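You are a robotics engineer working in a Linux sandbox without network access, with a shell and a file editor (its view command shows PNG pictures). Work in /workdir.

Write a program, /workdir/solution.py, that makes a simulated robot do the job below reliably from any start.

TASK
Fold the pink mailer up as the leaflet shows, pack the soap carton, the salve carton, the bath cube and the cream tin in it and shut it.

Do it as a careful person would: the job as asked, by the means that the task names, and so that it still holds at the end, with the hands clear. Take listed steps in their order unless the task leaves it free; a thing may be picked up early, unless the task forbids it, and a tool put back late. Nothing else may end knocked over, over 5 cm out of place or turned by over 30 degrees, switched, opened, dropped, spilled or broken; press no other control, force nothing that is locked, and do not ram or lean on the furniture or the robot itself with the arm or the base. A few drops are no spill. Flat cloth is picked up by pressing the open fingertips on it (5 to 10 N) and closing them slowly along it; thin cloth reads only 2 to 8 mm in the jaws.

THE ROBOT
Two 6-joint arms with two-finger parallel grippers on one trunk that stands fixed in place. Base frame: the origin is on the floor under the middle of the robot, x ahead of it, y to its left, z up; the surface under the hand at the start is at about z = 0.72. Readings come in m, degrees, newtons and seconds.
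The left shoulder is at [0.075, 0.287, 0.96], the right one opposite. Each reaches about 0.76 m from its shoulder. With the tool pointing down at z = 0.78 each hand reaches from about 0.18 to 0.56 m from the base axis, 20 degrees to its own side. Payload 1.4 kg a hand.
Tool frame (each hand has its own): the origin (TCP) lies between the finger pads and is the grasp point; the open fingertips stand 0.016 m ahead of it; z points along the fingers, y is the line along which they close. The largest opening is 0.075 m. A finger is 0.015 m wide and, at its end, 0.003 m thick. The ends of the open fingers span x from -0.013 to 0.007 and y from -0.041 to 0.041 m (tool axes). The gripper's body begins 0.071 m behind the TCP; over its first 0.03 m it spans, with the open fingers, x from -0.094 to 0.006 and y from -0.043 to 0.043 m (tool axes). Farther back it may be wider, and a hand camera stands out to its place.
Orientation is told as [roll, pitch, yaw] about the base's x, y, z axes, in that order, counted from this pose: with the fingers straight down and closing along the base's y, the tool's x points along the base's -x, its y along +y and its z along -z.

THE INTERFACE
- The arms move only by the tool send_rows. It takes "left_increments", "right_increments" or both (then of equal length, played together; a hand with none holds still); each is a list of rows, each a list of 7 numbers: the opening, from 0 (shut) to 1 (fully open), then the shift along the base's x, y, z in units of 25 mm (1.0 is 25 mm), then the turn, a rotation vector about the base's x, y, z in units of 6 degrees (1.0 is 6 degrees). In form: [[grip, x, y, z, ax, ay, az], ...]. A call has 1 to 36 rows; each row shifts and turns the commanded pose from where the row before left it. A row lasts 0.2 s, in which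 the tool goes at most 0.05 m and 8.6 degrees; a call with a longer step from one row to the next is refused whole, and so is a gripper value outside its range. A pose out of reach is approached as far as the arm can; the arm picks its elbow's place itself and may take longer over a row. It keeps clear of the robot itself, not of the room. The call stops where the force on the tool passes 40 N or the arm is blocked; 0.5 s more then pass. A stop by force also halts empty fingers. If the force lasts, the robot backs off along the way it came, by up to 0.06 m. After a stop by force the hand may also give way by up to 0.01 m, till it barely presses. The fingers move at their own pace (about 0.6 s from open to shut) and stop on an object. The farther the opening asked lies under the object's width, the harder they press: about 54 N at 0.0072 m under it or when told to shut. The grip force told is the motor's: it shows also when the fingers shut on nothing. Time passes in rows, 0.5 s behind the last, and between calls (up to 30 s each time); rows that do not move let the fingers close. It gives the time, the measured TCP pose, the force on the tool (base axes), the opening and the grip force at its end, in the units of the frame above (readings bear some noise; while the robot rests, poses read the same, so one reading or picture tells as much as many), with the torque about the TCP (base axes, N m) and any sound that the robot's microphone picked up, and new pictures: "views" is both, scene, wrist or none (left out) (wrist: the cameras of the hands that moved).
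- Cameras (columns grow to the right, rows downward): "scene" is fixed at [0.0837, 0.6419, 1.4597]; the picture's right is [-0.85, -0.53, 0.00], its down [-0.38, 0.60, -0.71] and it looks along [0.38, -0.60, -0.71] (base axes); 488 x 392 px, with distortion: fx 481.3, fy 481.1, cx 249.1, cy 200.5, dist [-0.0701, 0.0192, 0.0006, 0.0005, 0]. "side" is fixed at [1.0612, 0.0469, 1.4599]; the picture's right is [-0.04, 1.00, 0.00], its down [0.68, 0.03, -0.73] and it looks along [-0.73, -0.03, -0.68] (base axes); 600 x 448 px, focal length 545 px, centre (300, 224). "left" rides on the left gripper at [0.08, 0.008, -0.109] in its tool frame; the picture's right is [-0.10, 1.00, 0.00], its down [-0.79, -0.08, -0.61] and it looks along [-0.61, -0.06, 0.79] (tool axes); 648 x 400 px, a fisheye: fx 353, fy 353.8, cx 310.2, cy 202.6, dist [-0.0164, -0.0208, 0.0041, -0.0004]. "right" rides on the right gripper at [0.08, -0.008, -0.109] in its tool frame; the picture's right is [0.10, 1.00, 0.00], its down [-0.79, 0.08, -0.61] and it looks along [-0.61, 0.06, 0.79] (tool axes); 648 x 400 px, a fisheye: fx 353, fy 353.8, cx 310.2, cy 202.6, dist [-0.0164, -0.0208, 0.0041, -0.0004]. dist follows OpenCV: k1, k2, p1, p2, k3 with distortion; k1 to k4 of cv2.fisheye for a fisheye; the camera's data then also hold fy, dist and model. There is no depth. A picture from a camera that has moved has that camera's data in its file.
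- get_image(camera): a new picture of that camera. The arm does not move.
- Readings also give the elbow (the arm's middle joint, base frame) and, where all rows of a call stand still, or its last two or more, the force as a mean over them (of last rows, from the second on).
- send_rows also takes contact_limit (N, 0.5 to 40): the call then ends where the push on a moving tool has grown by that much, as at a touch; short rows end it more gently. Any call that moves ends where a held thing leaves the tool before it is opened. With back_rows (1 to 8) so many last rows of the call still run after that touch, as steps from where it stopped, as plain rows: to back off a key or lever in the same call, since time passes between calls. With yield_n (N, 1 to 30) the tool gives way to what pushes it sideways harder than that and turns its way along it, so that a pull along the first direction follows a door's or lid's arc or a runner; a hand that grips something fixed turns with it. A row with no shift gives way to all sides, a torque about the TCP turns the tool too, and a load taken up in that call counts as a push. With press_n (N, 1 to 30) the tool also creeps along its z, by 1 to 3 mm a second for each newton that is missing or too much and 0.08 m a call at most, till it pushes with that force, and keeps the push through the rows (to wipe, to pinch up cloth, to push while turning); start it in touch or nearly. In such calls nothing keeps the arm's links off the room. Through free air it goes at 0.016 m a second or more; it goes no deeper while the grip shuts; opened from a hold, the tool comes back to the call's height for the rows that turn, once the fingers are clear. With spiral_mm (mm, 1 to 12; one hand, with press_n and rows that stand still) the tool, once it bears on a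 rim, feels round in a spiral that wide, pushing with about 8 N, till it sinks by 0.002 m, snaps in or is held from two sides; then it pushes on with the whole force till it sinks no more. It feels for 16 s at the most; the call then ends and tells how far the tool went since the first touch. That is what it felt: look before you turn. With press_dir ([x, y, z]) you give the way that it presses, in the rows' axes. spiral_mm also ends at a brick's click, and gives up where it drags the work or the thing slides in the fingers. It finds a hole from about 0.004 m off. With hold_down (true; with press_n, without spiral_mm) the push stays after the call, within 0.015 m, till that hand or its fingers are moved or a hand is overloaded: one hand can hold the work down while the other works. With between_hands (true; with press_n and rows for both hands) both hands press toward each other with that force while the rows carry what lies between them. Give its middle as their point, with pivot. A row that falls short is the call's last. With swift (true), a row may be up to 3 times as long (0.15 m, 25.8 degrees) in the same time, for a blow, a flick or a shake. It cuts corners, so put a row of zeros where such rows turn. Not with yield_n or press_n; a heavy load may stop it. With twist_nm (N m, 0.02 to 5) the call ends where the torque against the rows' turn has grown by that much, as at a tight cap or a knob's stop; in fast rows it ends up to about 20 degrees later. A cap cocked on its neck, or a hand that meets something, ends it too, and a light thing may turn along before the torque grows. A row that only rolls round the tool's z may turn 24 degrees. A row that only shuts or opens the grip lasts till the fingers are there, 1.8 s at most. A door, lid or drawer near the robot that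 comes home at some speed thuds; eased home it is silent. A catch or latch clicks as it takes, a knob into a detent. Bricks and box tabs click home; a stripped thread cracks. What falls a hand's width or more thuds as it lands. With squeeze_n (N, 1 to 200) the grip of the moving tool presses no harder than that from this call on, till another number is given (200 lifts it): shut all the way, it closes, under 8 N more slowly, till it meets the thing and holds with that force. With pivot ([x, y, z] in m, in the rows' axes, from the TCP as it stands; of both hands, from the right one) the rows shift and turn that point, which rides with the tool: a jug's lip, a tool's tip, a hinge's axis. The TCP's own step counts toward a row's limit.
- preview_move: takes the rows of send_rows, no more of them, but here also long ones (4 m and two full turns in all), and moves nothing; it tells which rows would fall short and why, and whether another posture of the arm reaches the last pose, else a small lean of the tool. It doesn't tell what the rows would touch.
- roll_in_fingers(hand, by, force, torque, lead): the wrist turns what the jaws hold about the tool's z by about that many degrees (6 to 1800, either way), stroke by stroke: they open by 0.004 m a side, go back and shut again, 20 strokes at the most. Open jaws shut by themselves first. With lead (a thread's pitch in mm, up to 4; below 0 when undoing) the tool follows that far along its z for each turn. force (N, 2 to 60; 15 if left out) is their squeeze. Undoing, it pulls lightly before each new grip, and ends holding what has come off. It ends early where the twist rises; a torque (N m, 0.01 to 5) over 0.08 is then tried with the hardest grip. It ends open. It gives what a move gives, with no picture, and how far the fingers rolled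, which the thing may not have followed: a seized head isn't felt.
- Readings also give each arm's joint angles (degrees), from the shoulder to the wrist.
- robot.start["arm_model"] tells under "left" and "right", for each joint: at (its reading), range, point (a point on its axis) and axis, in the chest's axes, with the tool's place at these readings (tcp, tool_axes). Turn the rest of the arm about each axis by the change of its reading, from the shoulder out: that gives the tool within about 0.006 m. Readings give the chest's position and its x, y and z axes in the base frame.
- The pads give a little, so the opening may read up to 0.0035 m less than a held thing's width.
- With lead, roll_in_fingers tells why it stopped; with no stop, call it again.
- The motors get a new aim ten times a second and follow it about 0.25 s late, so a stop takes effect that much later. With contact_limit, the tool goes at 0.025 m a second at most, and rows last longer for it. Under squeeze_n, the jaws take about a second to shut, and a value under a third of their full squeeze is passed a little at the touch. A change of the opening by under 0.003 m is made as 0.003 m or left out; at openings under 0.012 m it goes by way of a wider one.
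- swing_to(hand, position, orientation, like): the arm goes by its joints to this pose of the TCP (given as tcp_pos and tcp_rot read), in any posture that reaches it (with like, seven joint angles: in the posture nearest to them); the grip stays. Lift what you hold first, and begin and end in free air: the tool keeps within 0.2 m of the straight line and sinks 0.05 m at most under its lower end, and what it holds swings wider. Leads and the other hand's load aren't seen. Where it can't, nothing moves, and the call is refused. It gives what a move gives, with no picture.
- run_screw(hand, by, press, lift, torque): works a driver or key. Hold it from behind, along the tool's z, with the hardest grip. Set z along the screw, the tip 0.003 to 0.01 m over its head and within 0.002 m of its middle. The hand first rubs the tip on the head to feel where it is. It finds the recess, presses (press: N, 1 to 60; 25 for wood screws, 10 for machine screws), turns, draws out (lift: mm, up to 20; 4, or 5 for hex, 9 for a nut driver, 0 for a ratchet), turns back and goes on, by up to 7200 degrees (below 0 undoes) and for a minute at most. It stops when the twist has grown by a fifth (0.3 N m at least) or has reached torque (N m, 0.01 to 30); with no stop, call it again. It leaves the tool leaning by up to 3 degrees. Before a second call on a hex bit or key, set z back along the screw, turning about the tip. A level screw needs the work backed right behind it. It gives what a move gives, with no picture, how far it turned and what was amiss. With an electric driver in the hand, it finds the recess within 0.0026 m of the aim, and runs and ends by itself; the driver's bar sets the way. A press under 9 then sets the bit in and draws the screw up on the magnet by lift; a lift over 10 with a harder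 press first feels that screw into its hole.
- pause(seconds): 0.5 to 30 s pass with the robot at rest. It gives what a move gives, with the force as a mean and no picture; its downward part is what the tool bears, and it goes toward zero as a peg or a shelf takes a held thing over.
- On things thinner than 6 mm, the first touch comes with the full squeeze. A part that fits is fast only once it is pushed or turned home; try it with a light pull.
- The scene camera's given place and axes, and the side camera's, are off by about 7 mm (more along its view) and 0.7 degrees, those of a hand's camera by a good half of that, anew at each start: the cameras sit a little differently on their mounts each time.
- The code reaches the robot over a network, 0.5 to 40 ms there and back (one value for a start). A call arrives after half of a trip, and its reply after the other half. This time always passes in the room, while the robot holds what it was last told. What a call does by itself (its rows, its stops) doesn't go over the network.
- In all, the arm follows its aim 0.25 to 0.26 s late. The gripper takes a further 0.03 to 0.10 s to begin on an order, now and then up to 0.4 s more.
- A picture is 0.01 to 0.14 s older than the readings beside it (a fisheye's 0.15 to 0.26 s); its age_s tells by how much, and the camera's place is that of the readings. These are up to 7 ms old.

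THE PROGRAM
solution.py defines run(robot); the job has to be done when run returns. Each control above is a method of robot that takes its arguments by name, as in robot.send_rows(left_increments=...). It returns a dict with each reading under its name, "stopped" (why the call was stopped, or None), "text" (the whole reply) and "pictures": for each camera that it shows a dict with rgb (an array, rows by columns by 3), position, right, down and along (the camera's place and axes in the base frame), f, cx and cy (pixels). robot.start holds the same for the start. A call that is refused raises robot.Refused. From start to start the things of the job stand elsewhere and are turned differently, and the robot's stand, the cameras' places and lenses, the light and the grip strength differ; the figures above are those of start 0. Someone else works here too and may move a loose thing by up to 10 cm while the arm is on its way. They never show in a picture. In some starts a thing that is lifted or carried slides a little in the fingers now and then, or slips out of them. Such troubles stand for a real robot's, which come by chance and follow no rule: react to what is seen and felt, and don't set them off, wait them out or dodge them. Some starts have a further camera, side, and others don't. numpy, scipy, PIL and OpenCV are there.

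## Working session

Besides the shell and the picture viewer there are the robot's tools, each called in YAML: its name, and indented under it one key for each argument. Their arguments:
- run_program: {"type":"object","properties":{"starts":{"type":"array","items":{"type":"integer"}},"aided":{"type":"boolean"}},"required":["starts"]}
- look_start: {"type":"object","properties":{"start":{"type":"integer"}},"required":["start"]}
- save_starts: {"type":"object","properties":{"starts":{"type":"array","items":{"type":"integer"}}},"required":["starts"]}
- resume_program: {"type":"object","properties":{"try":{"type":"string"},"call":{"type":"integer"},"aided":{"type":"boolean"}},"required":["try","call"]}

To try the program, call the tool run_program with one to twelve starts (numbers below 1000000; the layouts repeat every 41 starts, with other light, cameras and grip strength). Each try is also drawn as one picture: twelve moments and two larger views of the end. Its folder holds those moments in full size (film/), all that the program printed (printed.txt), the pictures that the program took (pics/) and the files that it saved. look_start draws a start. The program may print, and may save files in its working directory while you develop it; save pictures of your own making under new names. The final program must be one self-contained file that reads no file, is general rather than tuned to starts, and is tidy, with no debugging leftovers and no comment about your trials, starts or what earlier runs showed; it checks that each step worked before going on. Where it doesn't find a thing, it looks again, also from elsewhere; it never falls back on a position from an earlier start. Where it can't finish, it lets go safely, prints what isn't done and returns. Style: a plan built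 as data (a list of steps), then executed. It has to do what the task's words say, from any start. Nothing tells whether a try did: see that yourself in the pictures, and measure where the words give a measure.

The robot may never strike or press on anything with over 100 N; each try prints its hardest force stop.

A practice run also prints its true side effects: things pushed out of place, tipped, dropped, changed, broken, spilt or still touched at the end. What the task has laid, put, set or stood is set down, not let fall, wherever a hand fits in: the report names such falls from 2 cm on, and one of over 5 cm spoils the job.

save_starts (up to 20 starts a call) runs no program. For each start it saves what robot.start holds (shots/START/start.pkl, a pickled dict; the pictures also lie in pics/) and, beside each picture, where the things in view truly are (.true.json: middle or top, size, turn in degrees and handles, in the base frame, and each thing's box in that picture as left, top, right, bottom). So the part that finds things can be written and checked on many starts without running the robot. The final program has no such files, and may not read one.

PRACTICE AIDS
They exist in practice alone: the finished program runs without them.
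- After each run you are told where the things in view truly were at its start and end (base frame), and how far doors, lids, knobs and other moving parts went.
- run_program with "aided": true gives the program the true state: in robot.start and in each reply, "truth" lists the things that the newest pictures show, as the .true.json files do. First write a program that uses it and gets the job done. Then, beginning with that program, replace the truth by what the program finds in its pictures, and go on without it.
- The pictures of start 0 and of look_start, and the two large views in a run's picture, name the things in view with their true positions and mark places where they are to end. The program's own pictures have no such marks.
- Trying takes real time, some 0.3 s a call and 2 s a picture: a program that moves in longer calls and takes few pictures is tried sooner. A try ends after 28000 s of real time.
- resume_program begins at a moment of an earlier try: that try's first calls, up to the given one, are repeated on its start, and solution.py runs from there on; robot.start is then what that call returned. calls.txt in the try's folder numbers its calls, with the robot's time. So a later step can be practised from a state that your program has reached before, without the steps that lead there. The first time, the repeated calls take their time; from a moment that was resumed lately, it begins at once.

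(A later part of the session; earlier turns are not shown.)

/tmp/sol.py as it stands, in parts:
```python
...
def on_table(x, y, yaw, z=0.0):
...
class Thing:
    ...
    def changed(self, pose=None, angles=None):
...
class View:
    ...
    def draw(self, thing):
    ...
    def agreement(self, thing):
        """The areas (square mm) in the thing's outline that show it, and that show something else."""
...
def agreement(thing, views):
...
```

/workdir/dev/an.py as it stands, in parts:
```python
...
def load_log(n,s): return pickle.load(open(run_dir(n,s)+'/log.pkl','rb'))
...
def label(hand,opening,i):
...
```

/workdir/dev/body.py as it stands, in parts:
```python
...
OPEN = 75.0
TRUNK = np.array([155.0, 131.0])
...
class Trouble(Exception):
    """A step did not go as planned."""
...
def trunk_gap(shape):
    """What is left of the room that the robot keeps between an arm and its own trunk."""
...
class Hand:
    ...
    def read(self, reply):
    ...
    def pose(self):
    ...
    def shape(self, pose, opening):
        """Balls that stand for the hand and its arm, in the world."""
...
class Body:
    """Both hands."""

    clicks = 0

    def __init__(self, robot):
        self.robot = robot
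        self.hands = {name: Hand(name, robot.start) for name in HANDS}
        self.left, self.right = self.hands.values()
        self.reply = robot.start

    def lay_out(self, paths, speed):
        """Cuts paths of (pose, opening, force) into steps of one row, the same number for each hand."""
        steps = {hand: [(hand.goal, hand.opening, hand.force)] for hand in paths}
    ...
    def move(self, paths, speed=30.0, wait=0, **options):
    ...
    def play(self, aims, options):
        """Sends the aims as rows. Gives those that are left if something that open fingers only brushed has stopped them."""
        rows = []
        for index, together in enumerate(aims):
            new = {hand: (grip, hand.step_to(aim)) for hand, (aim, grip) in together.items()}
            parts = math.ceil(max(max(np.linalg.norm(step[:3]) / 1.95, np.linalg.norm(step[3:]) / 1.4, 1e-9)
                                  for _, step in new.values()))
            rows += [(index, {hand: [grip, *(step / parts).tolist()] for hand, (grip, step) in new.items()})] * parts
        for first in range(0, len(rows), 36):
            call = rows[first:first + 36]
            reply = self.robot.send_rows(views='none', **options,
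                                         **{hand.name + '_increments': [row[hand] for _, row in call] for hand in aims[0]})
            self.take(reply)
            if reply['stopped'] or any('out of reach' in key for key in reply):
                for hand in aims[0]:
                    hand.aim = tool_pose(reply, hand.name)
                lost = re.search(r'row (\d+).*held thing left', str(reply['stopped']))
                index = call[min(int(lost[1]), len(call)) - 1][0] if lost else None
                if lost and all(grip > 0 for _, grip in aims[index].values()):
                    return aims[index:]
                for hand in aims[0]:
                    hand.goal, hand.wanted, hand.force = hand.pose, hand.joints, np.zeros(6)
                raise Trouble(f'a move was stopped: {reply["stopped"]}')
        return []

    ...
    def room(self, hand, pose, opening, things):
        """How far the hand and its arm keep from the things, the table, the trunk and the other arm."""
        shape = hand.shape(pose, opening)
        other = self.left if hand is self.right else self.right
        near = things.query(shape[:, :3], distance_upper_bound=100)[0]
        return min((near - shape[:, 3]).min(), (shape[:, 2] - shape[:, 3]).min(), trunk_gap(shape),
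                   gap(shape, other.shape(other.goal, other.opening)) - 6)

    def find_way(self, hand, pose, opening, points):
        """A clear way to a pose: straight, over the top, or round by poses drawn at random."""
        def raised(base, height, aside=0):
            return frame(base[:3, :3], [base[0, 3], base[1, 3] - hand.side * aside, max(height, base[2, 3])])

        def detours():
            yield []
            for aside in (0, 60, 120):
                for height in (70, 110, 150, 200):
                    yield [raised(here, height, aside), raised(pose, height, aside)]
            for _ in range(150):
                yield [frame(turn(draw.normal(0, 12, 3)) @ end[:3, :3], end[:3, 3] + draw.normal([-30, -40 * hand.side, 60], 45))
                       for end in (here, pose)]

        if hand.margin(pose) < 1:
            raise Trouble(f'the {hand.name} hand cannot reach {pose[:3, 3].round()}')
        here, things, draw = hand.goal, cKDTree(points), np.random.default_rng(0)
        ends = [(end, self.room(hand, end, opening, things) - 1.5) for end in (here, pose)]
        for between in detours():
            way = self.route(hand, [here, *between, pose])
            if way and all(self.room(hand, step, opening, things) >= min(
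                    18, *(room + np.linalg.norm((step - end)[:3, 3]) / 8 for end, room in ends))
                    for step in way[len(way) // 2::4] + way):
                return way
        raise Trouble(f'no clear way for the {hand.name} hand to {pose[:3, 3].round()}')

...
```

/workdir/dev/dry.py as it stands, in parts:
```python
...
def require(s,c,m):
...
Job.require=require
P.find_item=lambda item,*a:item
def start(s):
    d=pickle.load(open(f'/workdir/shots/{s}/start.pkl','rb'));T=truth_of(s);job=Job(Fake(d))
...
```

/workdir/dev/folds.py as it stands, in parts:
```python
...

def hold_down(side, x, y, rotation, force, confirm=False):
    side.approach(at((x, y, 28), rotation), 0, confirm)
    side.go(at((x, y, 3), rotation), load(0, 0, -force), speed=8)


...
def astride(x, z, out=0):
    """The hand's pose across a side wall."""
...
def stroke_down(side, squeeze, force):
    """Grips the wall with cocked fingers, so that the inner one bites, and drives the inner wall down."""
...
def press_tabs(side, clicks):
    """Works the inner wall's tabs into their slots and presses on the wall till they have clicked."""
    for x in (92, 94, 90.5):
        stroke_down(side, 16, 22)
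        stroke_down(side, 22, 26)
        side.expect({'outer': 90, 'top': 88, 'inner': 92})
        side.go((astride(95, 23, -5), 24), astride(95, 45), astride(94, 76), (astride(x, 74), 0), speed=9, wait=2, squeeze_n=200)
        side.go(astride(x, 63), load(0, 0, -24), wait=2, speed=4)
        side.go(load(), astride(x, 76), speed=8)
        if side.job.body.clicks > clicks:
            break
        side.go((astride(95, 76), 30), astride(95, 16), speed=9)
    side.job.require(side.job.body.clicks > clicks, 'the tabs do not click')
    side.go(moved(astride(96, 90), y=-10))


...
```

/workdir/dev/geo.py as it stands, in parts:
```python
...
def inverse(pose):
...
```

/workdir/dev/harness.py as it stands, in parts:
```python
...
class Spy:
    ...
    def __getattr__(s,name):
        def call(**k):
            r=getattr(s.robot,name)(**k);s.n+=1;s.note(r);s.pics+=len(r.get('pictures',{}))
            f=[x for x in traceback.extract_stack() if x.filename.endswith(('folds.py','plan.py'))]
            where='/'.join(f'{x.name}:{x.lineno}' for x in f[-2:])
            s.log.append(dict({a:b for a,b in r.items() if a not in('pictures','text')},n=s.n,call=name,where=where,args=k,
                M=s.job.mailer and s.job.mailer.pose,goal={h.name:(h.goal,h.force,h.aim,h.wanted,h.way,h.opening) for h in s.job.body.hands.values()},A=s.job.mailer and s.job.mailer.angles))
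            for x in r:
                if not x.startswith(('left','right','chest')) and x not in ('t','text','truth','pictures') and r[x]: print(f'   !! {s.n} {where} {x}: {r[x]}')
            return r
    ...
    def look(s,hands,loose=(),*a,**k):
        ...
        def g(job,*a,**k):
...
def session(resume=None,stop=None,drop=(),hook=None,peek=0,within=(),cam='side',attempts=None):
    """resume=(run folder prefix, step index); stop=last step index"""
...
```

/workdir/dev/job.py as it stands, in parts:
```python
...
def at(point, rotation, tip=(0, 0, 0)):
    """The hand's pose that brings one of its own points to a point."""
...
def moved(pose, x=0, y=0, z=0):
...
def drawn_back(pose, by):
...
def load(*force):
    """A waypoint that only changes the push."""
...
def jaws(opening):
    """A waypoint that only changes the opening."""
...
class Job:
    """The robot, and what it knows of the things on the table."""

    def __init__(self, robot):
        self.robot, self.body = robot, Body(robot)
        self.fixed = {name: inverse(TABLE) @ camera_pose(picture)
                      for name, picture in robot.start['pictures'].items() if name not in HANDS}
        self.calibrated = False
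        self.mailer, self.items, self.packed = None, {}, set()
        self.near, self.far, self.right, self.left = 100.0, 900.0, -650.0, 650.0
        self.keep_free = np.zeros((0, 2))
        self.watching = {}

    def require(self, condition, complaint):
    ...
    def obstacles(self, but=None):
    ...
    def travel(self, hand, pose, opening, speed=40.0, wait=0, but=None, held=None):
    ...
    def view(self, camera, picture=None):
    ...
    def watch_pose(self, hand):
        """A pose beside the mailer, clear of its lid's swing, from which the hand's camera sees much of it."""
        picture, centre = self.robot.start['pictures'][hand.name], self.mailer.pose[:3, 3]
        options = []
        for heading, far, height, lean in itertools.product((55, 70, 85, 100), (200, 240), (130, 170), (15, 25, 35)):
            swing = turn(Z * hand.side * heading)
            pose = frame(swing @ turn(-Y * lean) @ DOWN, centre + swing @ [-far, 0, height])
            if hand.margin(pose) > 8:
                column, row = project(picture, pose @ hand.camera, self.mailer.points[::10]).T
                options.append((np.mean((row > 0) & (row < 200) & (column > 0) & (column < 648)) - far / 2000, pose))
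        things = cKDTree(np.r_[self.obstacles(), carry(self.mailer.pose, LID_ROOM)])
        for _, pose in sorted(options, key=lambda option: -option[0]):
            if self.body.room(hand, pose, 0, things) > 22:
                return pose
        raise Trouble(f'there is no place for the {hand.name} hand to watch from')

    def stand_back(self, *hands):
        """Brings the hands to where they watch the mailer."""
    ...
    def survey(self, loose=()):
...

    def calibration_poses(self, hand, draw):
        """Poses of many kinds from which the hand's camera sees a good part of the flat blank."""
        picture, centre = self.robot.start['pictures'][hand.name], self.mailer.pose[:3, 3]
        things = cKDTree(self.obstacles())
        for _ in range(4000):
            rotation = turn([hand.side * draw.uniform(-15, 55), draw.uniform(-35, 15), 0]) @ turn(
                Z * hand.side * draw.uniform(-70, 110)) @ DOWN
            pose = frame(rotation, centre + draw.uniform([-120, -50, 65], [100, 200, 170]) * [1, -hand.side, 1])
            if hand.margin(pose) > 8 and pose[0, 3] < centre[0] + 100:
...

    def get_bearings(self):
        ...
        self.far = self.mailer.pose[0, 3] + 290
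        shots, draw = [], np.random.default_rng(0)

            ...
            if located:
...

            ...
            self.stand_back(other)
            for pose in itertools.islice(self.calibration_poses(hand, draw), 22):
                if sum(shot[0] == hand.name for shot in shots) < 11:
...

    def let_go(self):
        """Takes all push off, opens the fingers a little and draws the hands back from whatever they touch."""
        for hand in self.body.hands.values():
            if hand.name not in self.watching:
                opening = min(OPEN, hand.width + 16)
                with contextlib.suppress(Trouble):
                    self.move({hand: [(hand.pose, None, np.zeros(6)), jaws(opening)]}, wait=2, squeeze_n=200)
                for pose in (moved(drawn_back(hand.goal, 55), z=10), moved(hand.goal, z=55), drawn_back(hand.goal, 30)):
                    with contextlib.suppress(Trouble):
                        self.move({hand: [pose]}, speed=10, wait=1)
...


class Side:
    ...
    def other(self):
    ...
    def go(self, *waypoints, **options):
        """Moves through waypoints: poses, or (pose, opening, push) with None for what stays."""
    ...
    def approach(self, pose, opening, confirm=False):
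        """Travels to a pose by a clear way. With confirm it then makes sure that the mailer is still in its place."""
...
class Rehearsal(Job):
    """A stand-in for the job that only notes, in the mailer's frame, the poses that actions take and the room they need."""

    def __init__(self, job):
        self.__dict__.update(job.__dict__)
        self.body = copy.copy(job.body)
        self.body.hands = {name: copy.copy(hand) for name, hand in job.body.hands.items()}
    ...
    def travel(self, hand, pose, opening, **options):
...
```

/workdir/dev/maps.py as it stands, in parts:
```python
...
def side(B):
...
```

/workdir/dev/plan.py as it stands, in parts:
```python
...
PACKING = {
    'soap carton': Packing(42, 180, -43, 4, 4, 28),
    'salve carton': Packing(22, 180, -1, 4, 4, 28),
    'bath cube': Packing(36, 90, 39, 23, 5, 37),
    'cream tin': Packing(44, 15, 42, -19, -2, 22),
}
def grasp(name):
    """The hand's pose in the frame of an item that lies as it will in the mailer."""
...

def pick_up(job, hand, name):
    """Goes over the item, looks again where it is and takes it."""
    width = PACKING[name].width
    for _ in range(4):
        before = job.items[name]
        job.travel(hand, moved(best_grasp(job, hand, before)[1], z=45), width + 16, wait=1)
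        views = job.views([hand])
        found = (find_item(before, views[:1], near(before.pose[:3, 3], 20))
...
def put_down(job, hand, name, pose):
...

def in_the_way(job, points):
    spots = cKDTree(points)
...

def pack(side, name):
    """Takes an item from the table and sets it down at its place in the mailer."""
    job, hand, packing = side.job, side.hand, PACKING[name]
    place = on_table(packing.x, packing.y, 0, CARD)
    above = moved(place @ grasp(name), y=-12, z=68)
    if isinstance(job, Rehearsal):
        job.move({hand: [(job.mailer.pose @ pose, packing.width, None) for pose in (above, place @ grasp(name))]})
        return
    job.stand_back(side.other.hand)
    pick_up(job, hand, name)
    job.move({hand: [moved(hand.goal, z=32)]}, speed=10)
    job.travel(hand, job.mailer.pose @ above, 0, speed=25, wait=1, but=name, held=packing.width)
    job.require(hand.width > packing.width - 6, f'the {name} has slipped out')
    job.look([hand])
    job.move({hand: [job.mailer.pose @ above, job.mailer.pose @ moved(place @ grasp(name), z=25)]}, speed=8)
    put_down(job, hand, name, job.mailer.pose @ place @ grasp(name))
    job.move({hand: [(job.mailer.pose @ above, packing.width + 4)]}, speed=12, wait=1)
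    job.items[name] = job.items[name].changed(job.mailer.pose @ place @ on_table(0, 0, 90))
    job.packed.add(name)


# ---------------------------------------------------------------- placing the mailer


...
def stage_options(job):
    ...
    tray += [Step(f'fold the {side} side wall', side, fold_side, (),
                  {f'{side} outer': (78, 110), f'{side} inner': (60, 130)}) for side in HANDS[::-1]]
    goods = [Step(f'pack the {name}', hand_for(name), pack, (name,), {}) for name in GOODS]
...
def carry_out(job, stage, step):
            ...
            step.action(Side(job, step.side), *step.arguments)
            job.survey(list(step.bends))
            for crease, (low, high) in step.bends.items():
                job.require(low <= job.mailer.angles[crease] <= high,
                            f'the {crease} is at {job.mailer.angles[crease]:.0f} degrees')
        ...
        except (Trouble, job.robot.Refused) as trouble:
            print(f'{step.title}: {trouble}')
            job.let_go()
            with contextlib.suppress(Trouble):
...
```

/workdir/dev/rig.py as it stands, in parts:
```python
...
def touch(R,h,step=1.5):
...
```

```bash
cd /workdir/dev; cat > /tmp/t.py <<'E'
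from an import *
L=load_log(88,24)
d=pickle.load(open('/workdir/shots/24/start.pkl','rb'))
b=Body(type('R',(),{'start':d}))
for e in L:
    if e['call']=='send_rows':
        print(e['n'],[k for k in e['args'] if 'incr' in k],{k:v for k,v in e.items() if 'reach' in k})
        for name,h in b.hands.items():
            if name+'_increments' in e['args']:
                h.read(e);g=e['goal'][name][0]
                print('  goal',g[:3,3],g[:3,2],'at',h.pose[:3,3],'gap goal',trunk_gap(h.shape(g,0)),'gap at',trunk_gap(h.shape(h.pose,0)),h.joints,len(e['args'][name+'_increments']))
                s=h.shape(h.pose,0);bey=s[:,[0,2]]-TRUNK;dd=(np.linalg.norm(np.maximum(bey,0),axis=1)+np.minimum(bey.max(1),0)-s[:,3]);print('  ',s[dd.argmin()],label(h,0,dd.argmin()))
E
python3 - < /tmp/t.py 2>&1 | cut -c1-330 | head -24
```

```text
5 ['right_increments'] {'right hand out of reach, approached as far as the arm can': "row 10 (row 10: the arm would meet the robot's body; short by 0.01 m and 3.0 degrees)"}
  goal [ 128.6 -176.8  170. ] [ 0.3  0.5 -0.8] at [ 143.2 -161.7  225.9] gap goal 23.55854138189372 gap at 61.0 [ 59.5 -42.9 137.1  60.3  94.7  18.1] 15
   [  70.2 -283.   240.    36. ] upper
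6 ['left_increments'] {}
  goal [335.3 201.2 206.9] [-0.  0. -1.] at [335.6 201.9 206.3] gap goal 61.0 gap at 61.0 [16.9 15.2 96.2 69.7 89.6 16.9] 4
   [ 79.2 294.  240.   36. ] upper
7 ['left_increments'] {}
  goal [336.4 201.2 271.9] [-0.  0. -1.] at [336.3 202.7 269.5] gap goal 61.0 gap at 61.0 [16.6 15.4 81.7 84.3 89.5 16.6] 8
   [ 79.2 294.  240.   36. ] upper
8 ['right_increments'] {}
  goal [ 143.1 -161.8  225.7] [ 0.3  0.3 -0.9] at [ 142.5 -161.1  224.8] gap goal 61.0 gap at 61.0 [ 60.  -43.  137.4  60.   94.9  18.2] 4
   [  70.1 -282.9  240.    36. ] upper
9 ['right_increments'] {}
  goal [ 127.2 -179.9  285.1] [ 0.3  0.3 -0.9] at [ 128.  -176.7  281.8] gap goal 61.0 gap at 61.0 [ 62.7 -43.  123.6  74.8  96.1  20.8] 8
   [  69.2 -282.5  240.    36. ] upper
14 ['right_increments'] {'right hand out of reach, approached as far as the arm can': "row 3 (row 3: the arm would meet the robot's body; short by 0.018 m and 2.0 degrees)"}
  goal [ 128.9 -176.4  170. ] [ 0.3  0.5 -0.8] at [ 130.  -179.6  246. ] gap goal 23.55854138189372 gap at 61.0 [ 63.7 -51.1 135.2  66.9  96.8  16.1] 8
   [  68.9 -282.3  240.    36. ] upper
15 ['left_increments'] {}
  goal [336.6 202.7 269.5] [-0. -0. -1.] at [337.1 203.4 268.4] gap goal 61.0 gap at 61.0 [16.4 15.6 81.6 84.2 89.4 16.4] 4
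   [ 79.3 294.1 240.   36. ] upper
16 ['right_increments'] {}
  goal [ 130.1 -179.7  246. ] [ 0.3  0.4 -0.9] at [ 129.6 -179.5  245.6] gap goal 61.0 gap at 61.0 [ 64.  -51.2 135.3  66.9  96.9  16.3] 4
   [  68.9 -282.3  240.    36. ] upper
```

```bash
cd /workdir/dev; python3 - <<'E'
def sub(f,*pairs):
    s=open(f).read()
    for a,b in zip(pairs[::2],pairs[1::2]):
        assert s.count(a)==1,(f,a,s.count(a))
        s=s.replace(a,b)
    open(f,'w').write(s)
sub('folds.py','''        stroke_down(side, 16, 22)
        stroke_down(side, 22, 26)
''','''        for squeeze, force in ((16, 22), (22, 26)):
            if side.job.body.clicks == clicks:
                stroke_down(side, squeeze, force)
''','''        side.go((astride(95, 23, -5), 24), astride(95, 45),''','''        side.go((astride(95, 18, -3), 24, ()), astride(95, 45),''',
'''def hold_down(side, x, y, rotation, force, confirm=False):
    side.approach(at((x, y, 28), rotation), 0, confirm)''','''def hold_down(side, x, y, rotation, force):
    side.approach(at((x, y, 28), rotation), 0)''')
sub('body.py','''        return min((near - shape[:, 3]).min(), (shape[:, 2] - shape[:, 3]).min(), trunk_gap(shape),
''','''        return min((near - shape[:, 3]).min(), (shape[:, 2] - shape[:, 3]).min(), trunk_gap(shape), pose[0, 3] - TRUNK[0] - 15,
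''','''        self.reply = robot.start
''','''        self.reply, self.clicks, self.draw = robot.start, 0, np.random.default_rng(0)
''','''    clicks = 0

''','''    clicks, draw = 0, np.random.default_rng(0)  #OLD

''','''        here, things, draw = hand.goal, cKDTree(points), np.random.default_rng(0)''','''        here, things, draw = hand.goal, cKDTree(points), self.draw''',
'''raise Trouble(f'a move was stopped: {reply["stopped"]}')''','''raise Trouble(f'a move was stopped: {reply["stopped"] or "out of reach"}')''')
sub('job.py','''                options.append((np.mean((row > 0) & (row < 200) & (column > 0) & (column < 648)) - far / 2000, pose))''',
'''                seen = np.mean((row > 0) & (row < 200) & (column > 0) & (column < 648))
                options.append((seen - far / 2000 + self.body.draw.normal(0, 0.01), pose))''',
'''    def calibration_poses(self, hand, draw):''','''    def calibration_poses(self, hand):''',
'''        things = cKDTree(self.obstacles())
        for _ in range(4000):''','''        things, draw = cKDTree(self.obstacles()), self.body.draw
        for _ in range(4000):''',
'''        shots, draw = [], np.random.default_rng(0)''','''        shots = []''',
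'''self.calibration_poses(hand, draw), 22''','''self.calibration_poses(hand), 22''',
'''    def let_go(self):
        """Takes all push off, opens the fingers a little and draws the hands back from whatever they touch."""
        for hand in self.body.hands.values():
            if hand.name not in self.watching:
                opening = min(OPEN, hand.width + 16)
                with contextlib.suppress(Trouble):
                    self.move({hand: [(hand.pose, None, np.zeros(6)), jaws(opening)]}, wait=2, squeeze_n=200)
                for pose in (moved(drawn_back(hand.goal, 55), z=10), moved(hand.goal, z=55), drawn_back(hand.goal, 30)):
''','''    def let_go(self, first='right'):
        """One hand after the other takes its push off, opens and draws back from whatever it touches."""
        for hand in sorted(self.body.hands.values(), key=lambda hand: hand.name != first):
            if hand.name not in self.watching:
                opening = min(OPEN, hand.width + (0 if hand.width < 1.2 else 30 if hand.width < 20 else 10))
                for point in ((hand.pose, None, np.zeros(6)), jaws(opening)):
                    with contextlib.suppress(Trouble):
                        self.move({hand: [point]}, wait=2, squeeze_n=200)
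                for pose in (moved(drawn_back(hand.goal, 75), z=10), moved(hand.goal, z=75), drawn_back(hand.goal, 35)):
''')
s=open('plan.py').read()
a=s.index('def pack(side, name):');b=s.index('# ---------------------------------------------------------------- placing')
s=s[:a]+'''def pack(side, name):
    """Takes an item from the table, sets it down at its place in the mailer and looks whether it is there."""
    job, hand, packing = side.job, side.hand, PACKING[name]
    place = on_table(packing.x, packing.y, 0, CARD)
    above = moved(place @ grasp(name), y=-12, z=68)
    if job.rehearsing:
        job.move({hand: [(job.mailer.pose @ pose, packing.width, None) for pose in (above, place @ grasp(name))]})
        return
    job.stand_back(side.other.hand)
    with holding(job, hand, name):
        job.move({hand: [moved(hand.goal, z=32)]}, speed=10)
        job.travel(hand, job.mailer.pose @ above, 0, speed=25, wait=1, but=name, held=packing.width)
        job.require(hand.width > packing.width - 6, f'the {name} has slipped out')
        job.look([hand])
        job.move({hand: [job.mailer.pose @ above, job.mailer.pose @ moved(place @ grasp(name), z=25)]}, speed=8)
        put_down(job, hand, name, job.mailer.pose @ place @ grasp(name))
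    job.items[name] = job.items[name].changed(job.mailer.pose @ place @ on_table(0, 0, 90))
    job.move({hand: [(job.mailer.pose @ above, packing.width + 4), jaws(OPEN)]}, speed=12, wait=2)
    job.require(job.view(hand.name).agreement(job.items[name])[0] > 250, f'the {name} does not show at its place')
    job.packed.add(name)


'''+s[b:]
open('plan.py','w').write(s)
sub('plan.py','''def in_the_way(job, points):''','''@contextlib.contextmanager
def holding(job, hand, name):
    """Takes the item, and puts it back if what is done with it goes wrong."""
    pick_up(job, hand, name)
    source = hand.goal
    try:
        yield
    except Trouble:
        if not hand.opening and hand.width > PACKING[name].width - 6:
            job.move({hand: [moved(hand.goal, z=max(0, 75 - hand.goal[2, 3]))]}, speed=10)
            job.travel(hand, moved(source, z=30), 0, speed=25, but=name, held=PACKING[name].width)
            put_down(job, hand, name, source)
        raise


def in_the_way(job, points):''','''    pick_up(job, hand, name)
    begin, end = hand.goal, goal.pose @ inverse(job.items[name].pose) @ hand.goal
    height = 8 if cdist(np.linspace(begin[:2, 3], end[:2, 3], 20), others).min() > 75 else 30
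    job.move({hand: [moved(begin, z=height), moved(end, z=height)]}, speed=12)
    job.items[name] = goal
    put_down(job, hand, name, end)
''','''    with holding(job, hand, name):
        begin, end = hand.goal, goal.pose @ inverse(job.items[name].pose) @ hand.goal
        height = 8 if cdist(np.linspace(begin[:2, 3], end[:2, 3], 20), others).min() > 75 else 30
        job.move({hand: [moved(begin, z=height), moved(end, z=height)]}, speed=12)
        put_down(job, hand, name, end)
    job.items[name] = goal
''','''{f'{side} outer': (78, 110), f'{side} inner': (60, 130)}''','''{f'{side} outer': (78, 110), f'{side} inner': None}''',
'''            job.survey(list(step.bends))
            for crease, (low, high) in step.bends.items():
''','''            wanted = {crease: span for crease, span in step.bends.items() if span}
            job.survey(list(wanted))
            for crease, (low, high) in wanted.items():
''','''            print(f'{step.title}: {trouble}')
            job.let_go()''','''            print(f'{step.title}: {trouble}')
            job.let_go(step.side)''')
sub('job.py','''    """The robot, and what it knows of the things on the table."""

''','''    """The robot, and what it knows of the things on the table."""

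    rehearsing = False

''','''and the room they need."""

''','''and the room they need."""

    rehearsing = True

''')
sub('dry.py','''P.find_item=lambda item,*a:item''','''P.find_item=lambda item,*a:item
Job.view=lambda s,*a:type('V',(),{'agreement':lambda s,t:[999,0]})()''')
E
(python3 dry.py 24 | tail -5) & python3 dry.py 13 | tail -5; wait
cat > /workdir/solution.py <<'E'
import sys; sys.path.insert(0,'/workdir/dev')
from harness import *
run=session(attempts=3)
E
```

```text
13 [ 468.   18. -120.] 400.0 [ 410.  -66. -115.]r [ 420.  102. -111.]l [426. -20. -92.]l 0 Asa Acr D 1 D Aso 2 D 3 4 5 6 7 8 9 10 11 12 | t 812 n 280 p 181 cpu 45
24 [267.  30. -66.] 200.0 [314.   8. -79.]l [ 390. -113.  -67.]r [418. -20. -92.]l 0 Asa D 1 Acr D 2 D 3 4 5 6 7 8 9 10 11 12 | t 783 n 270 p 178 cpu 47
```

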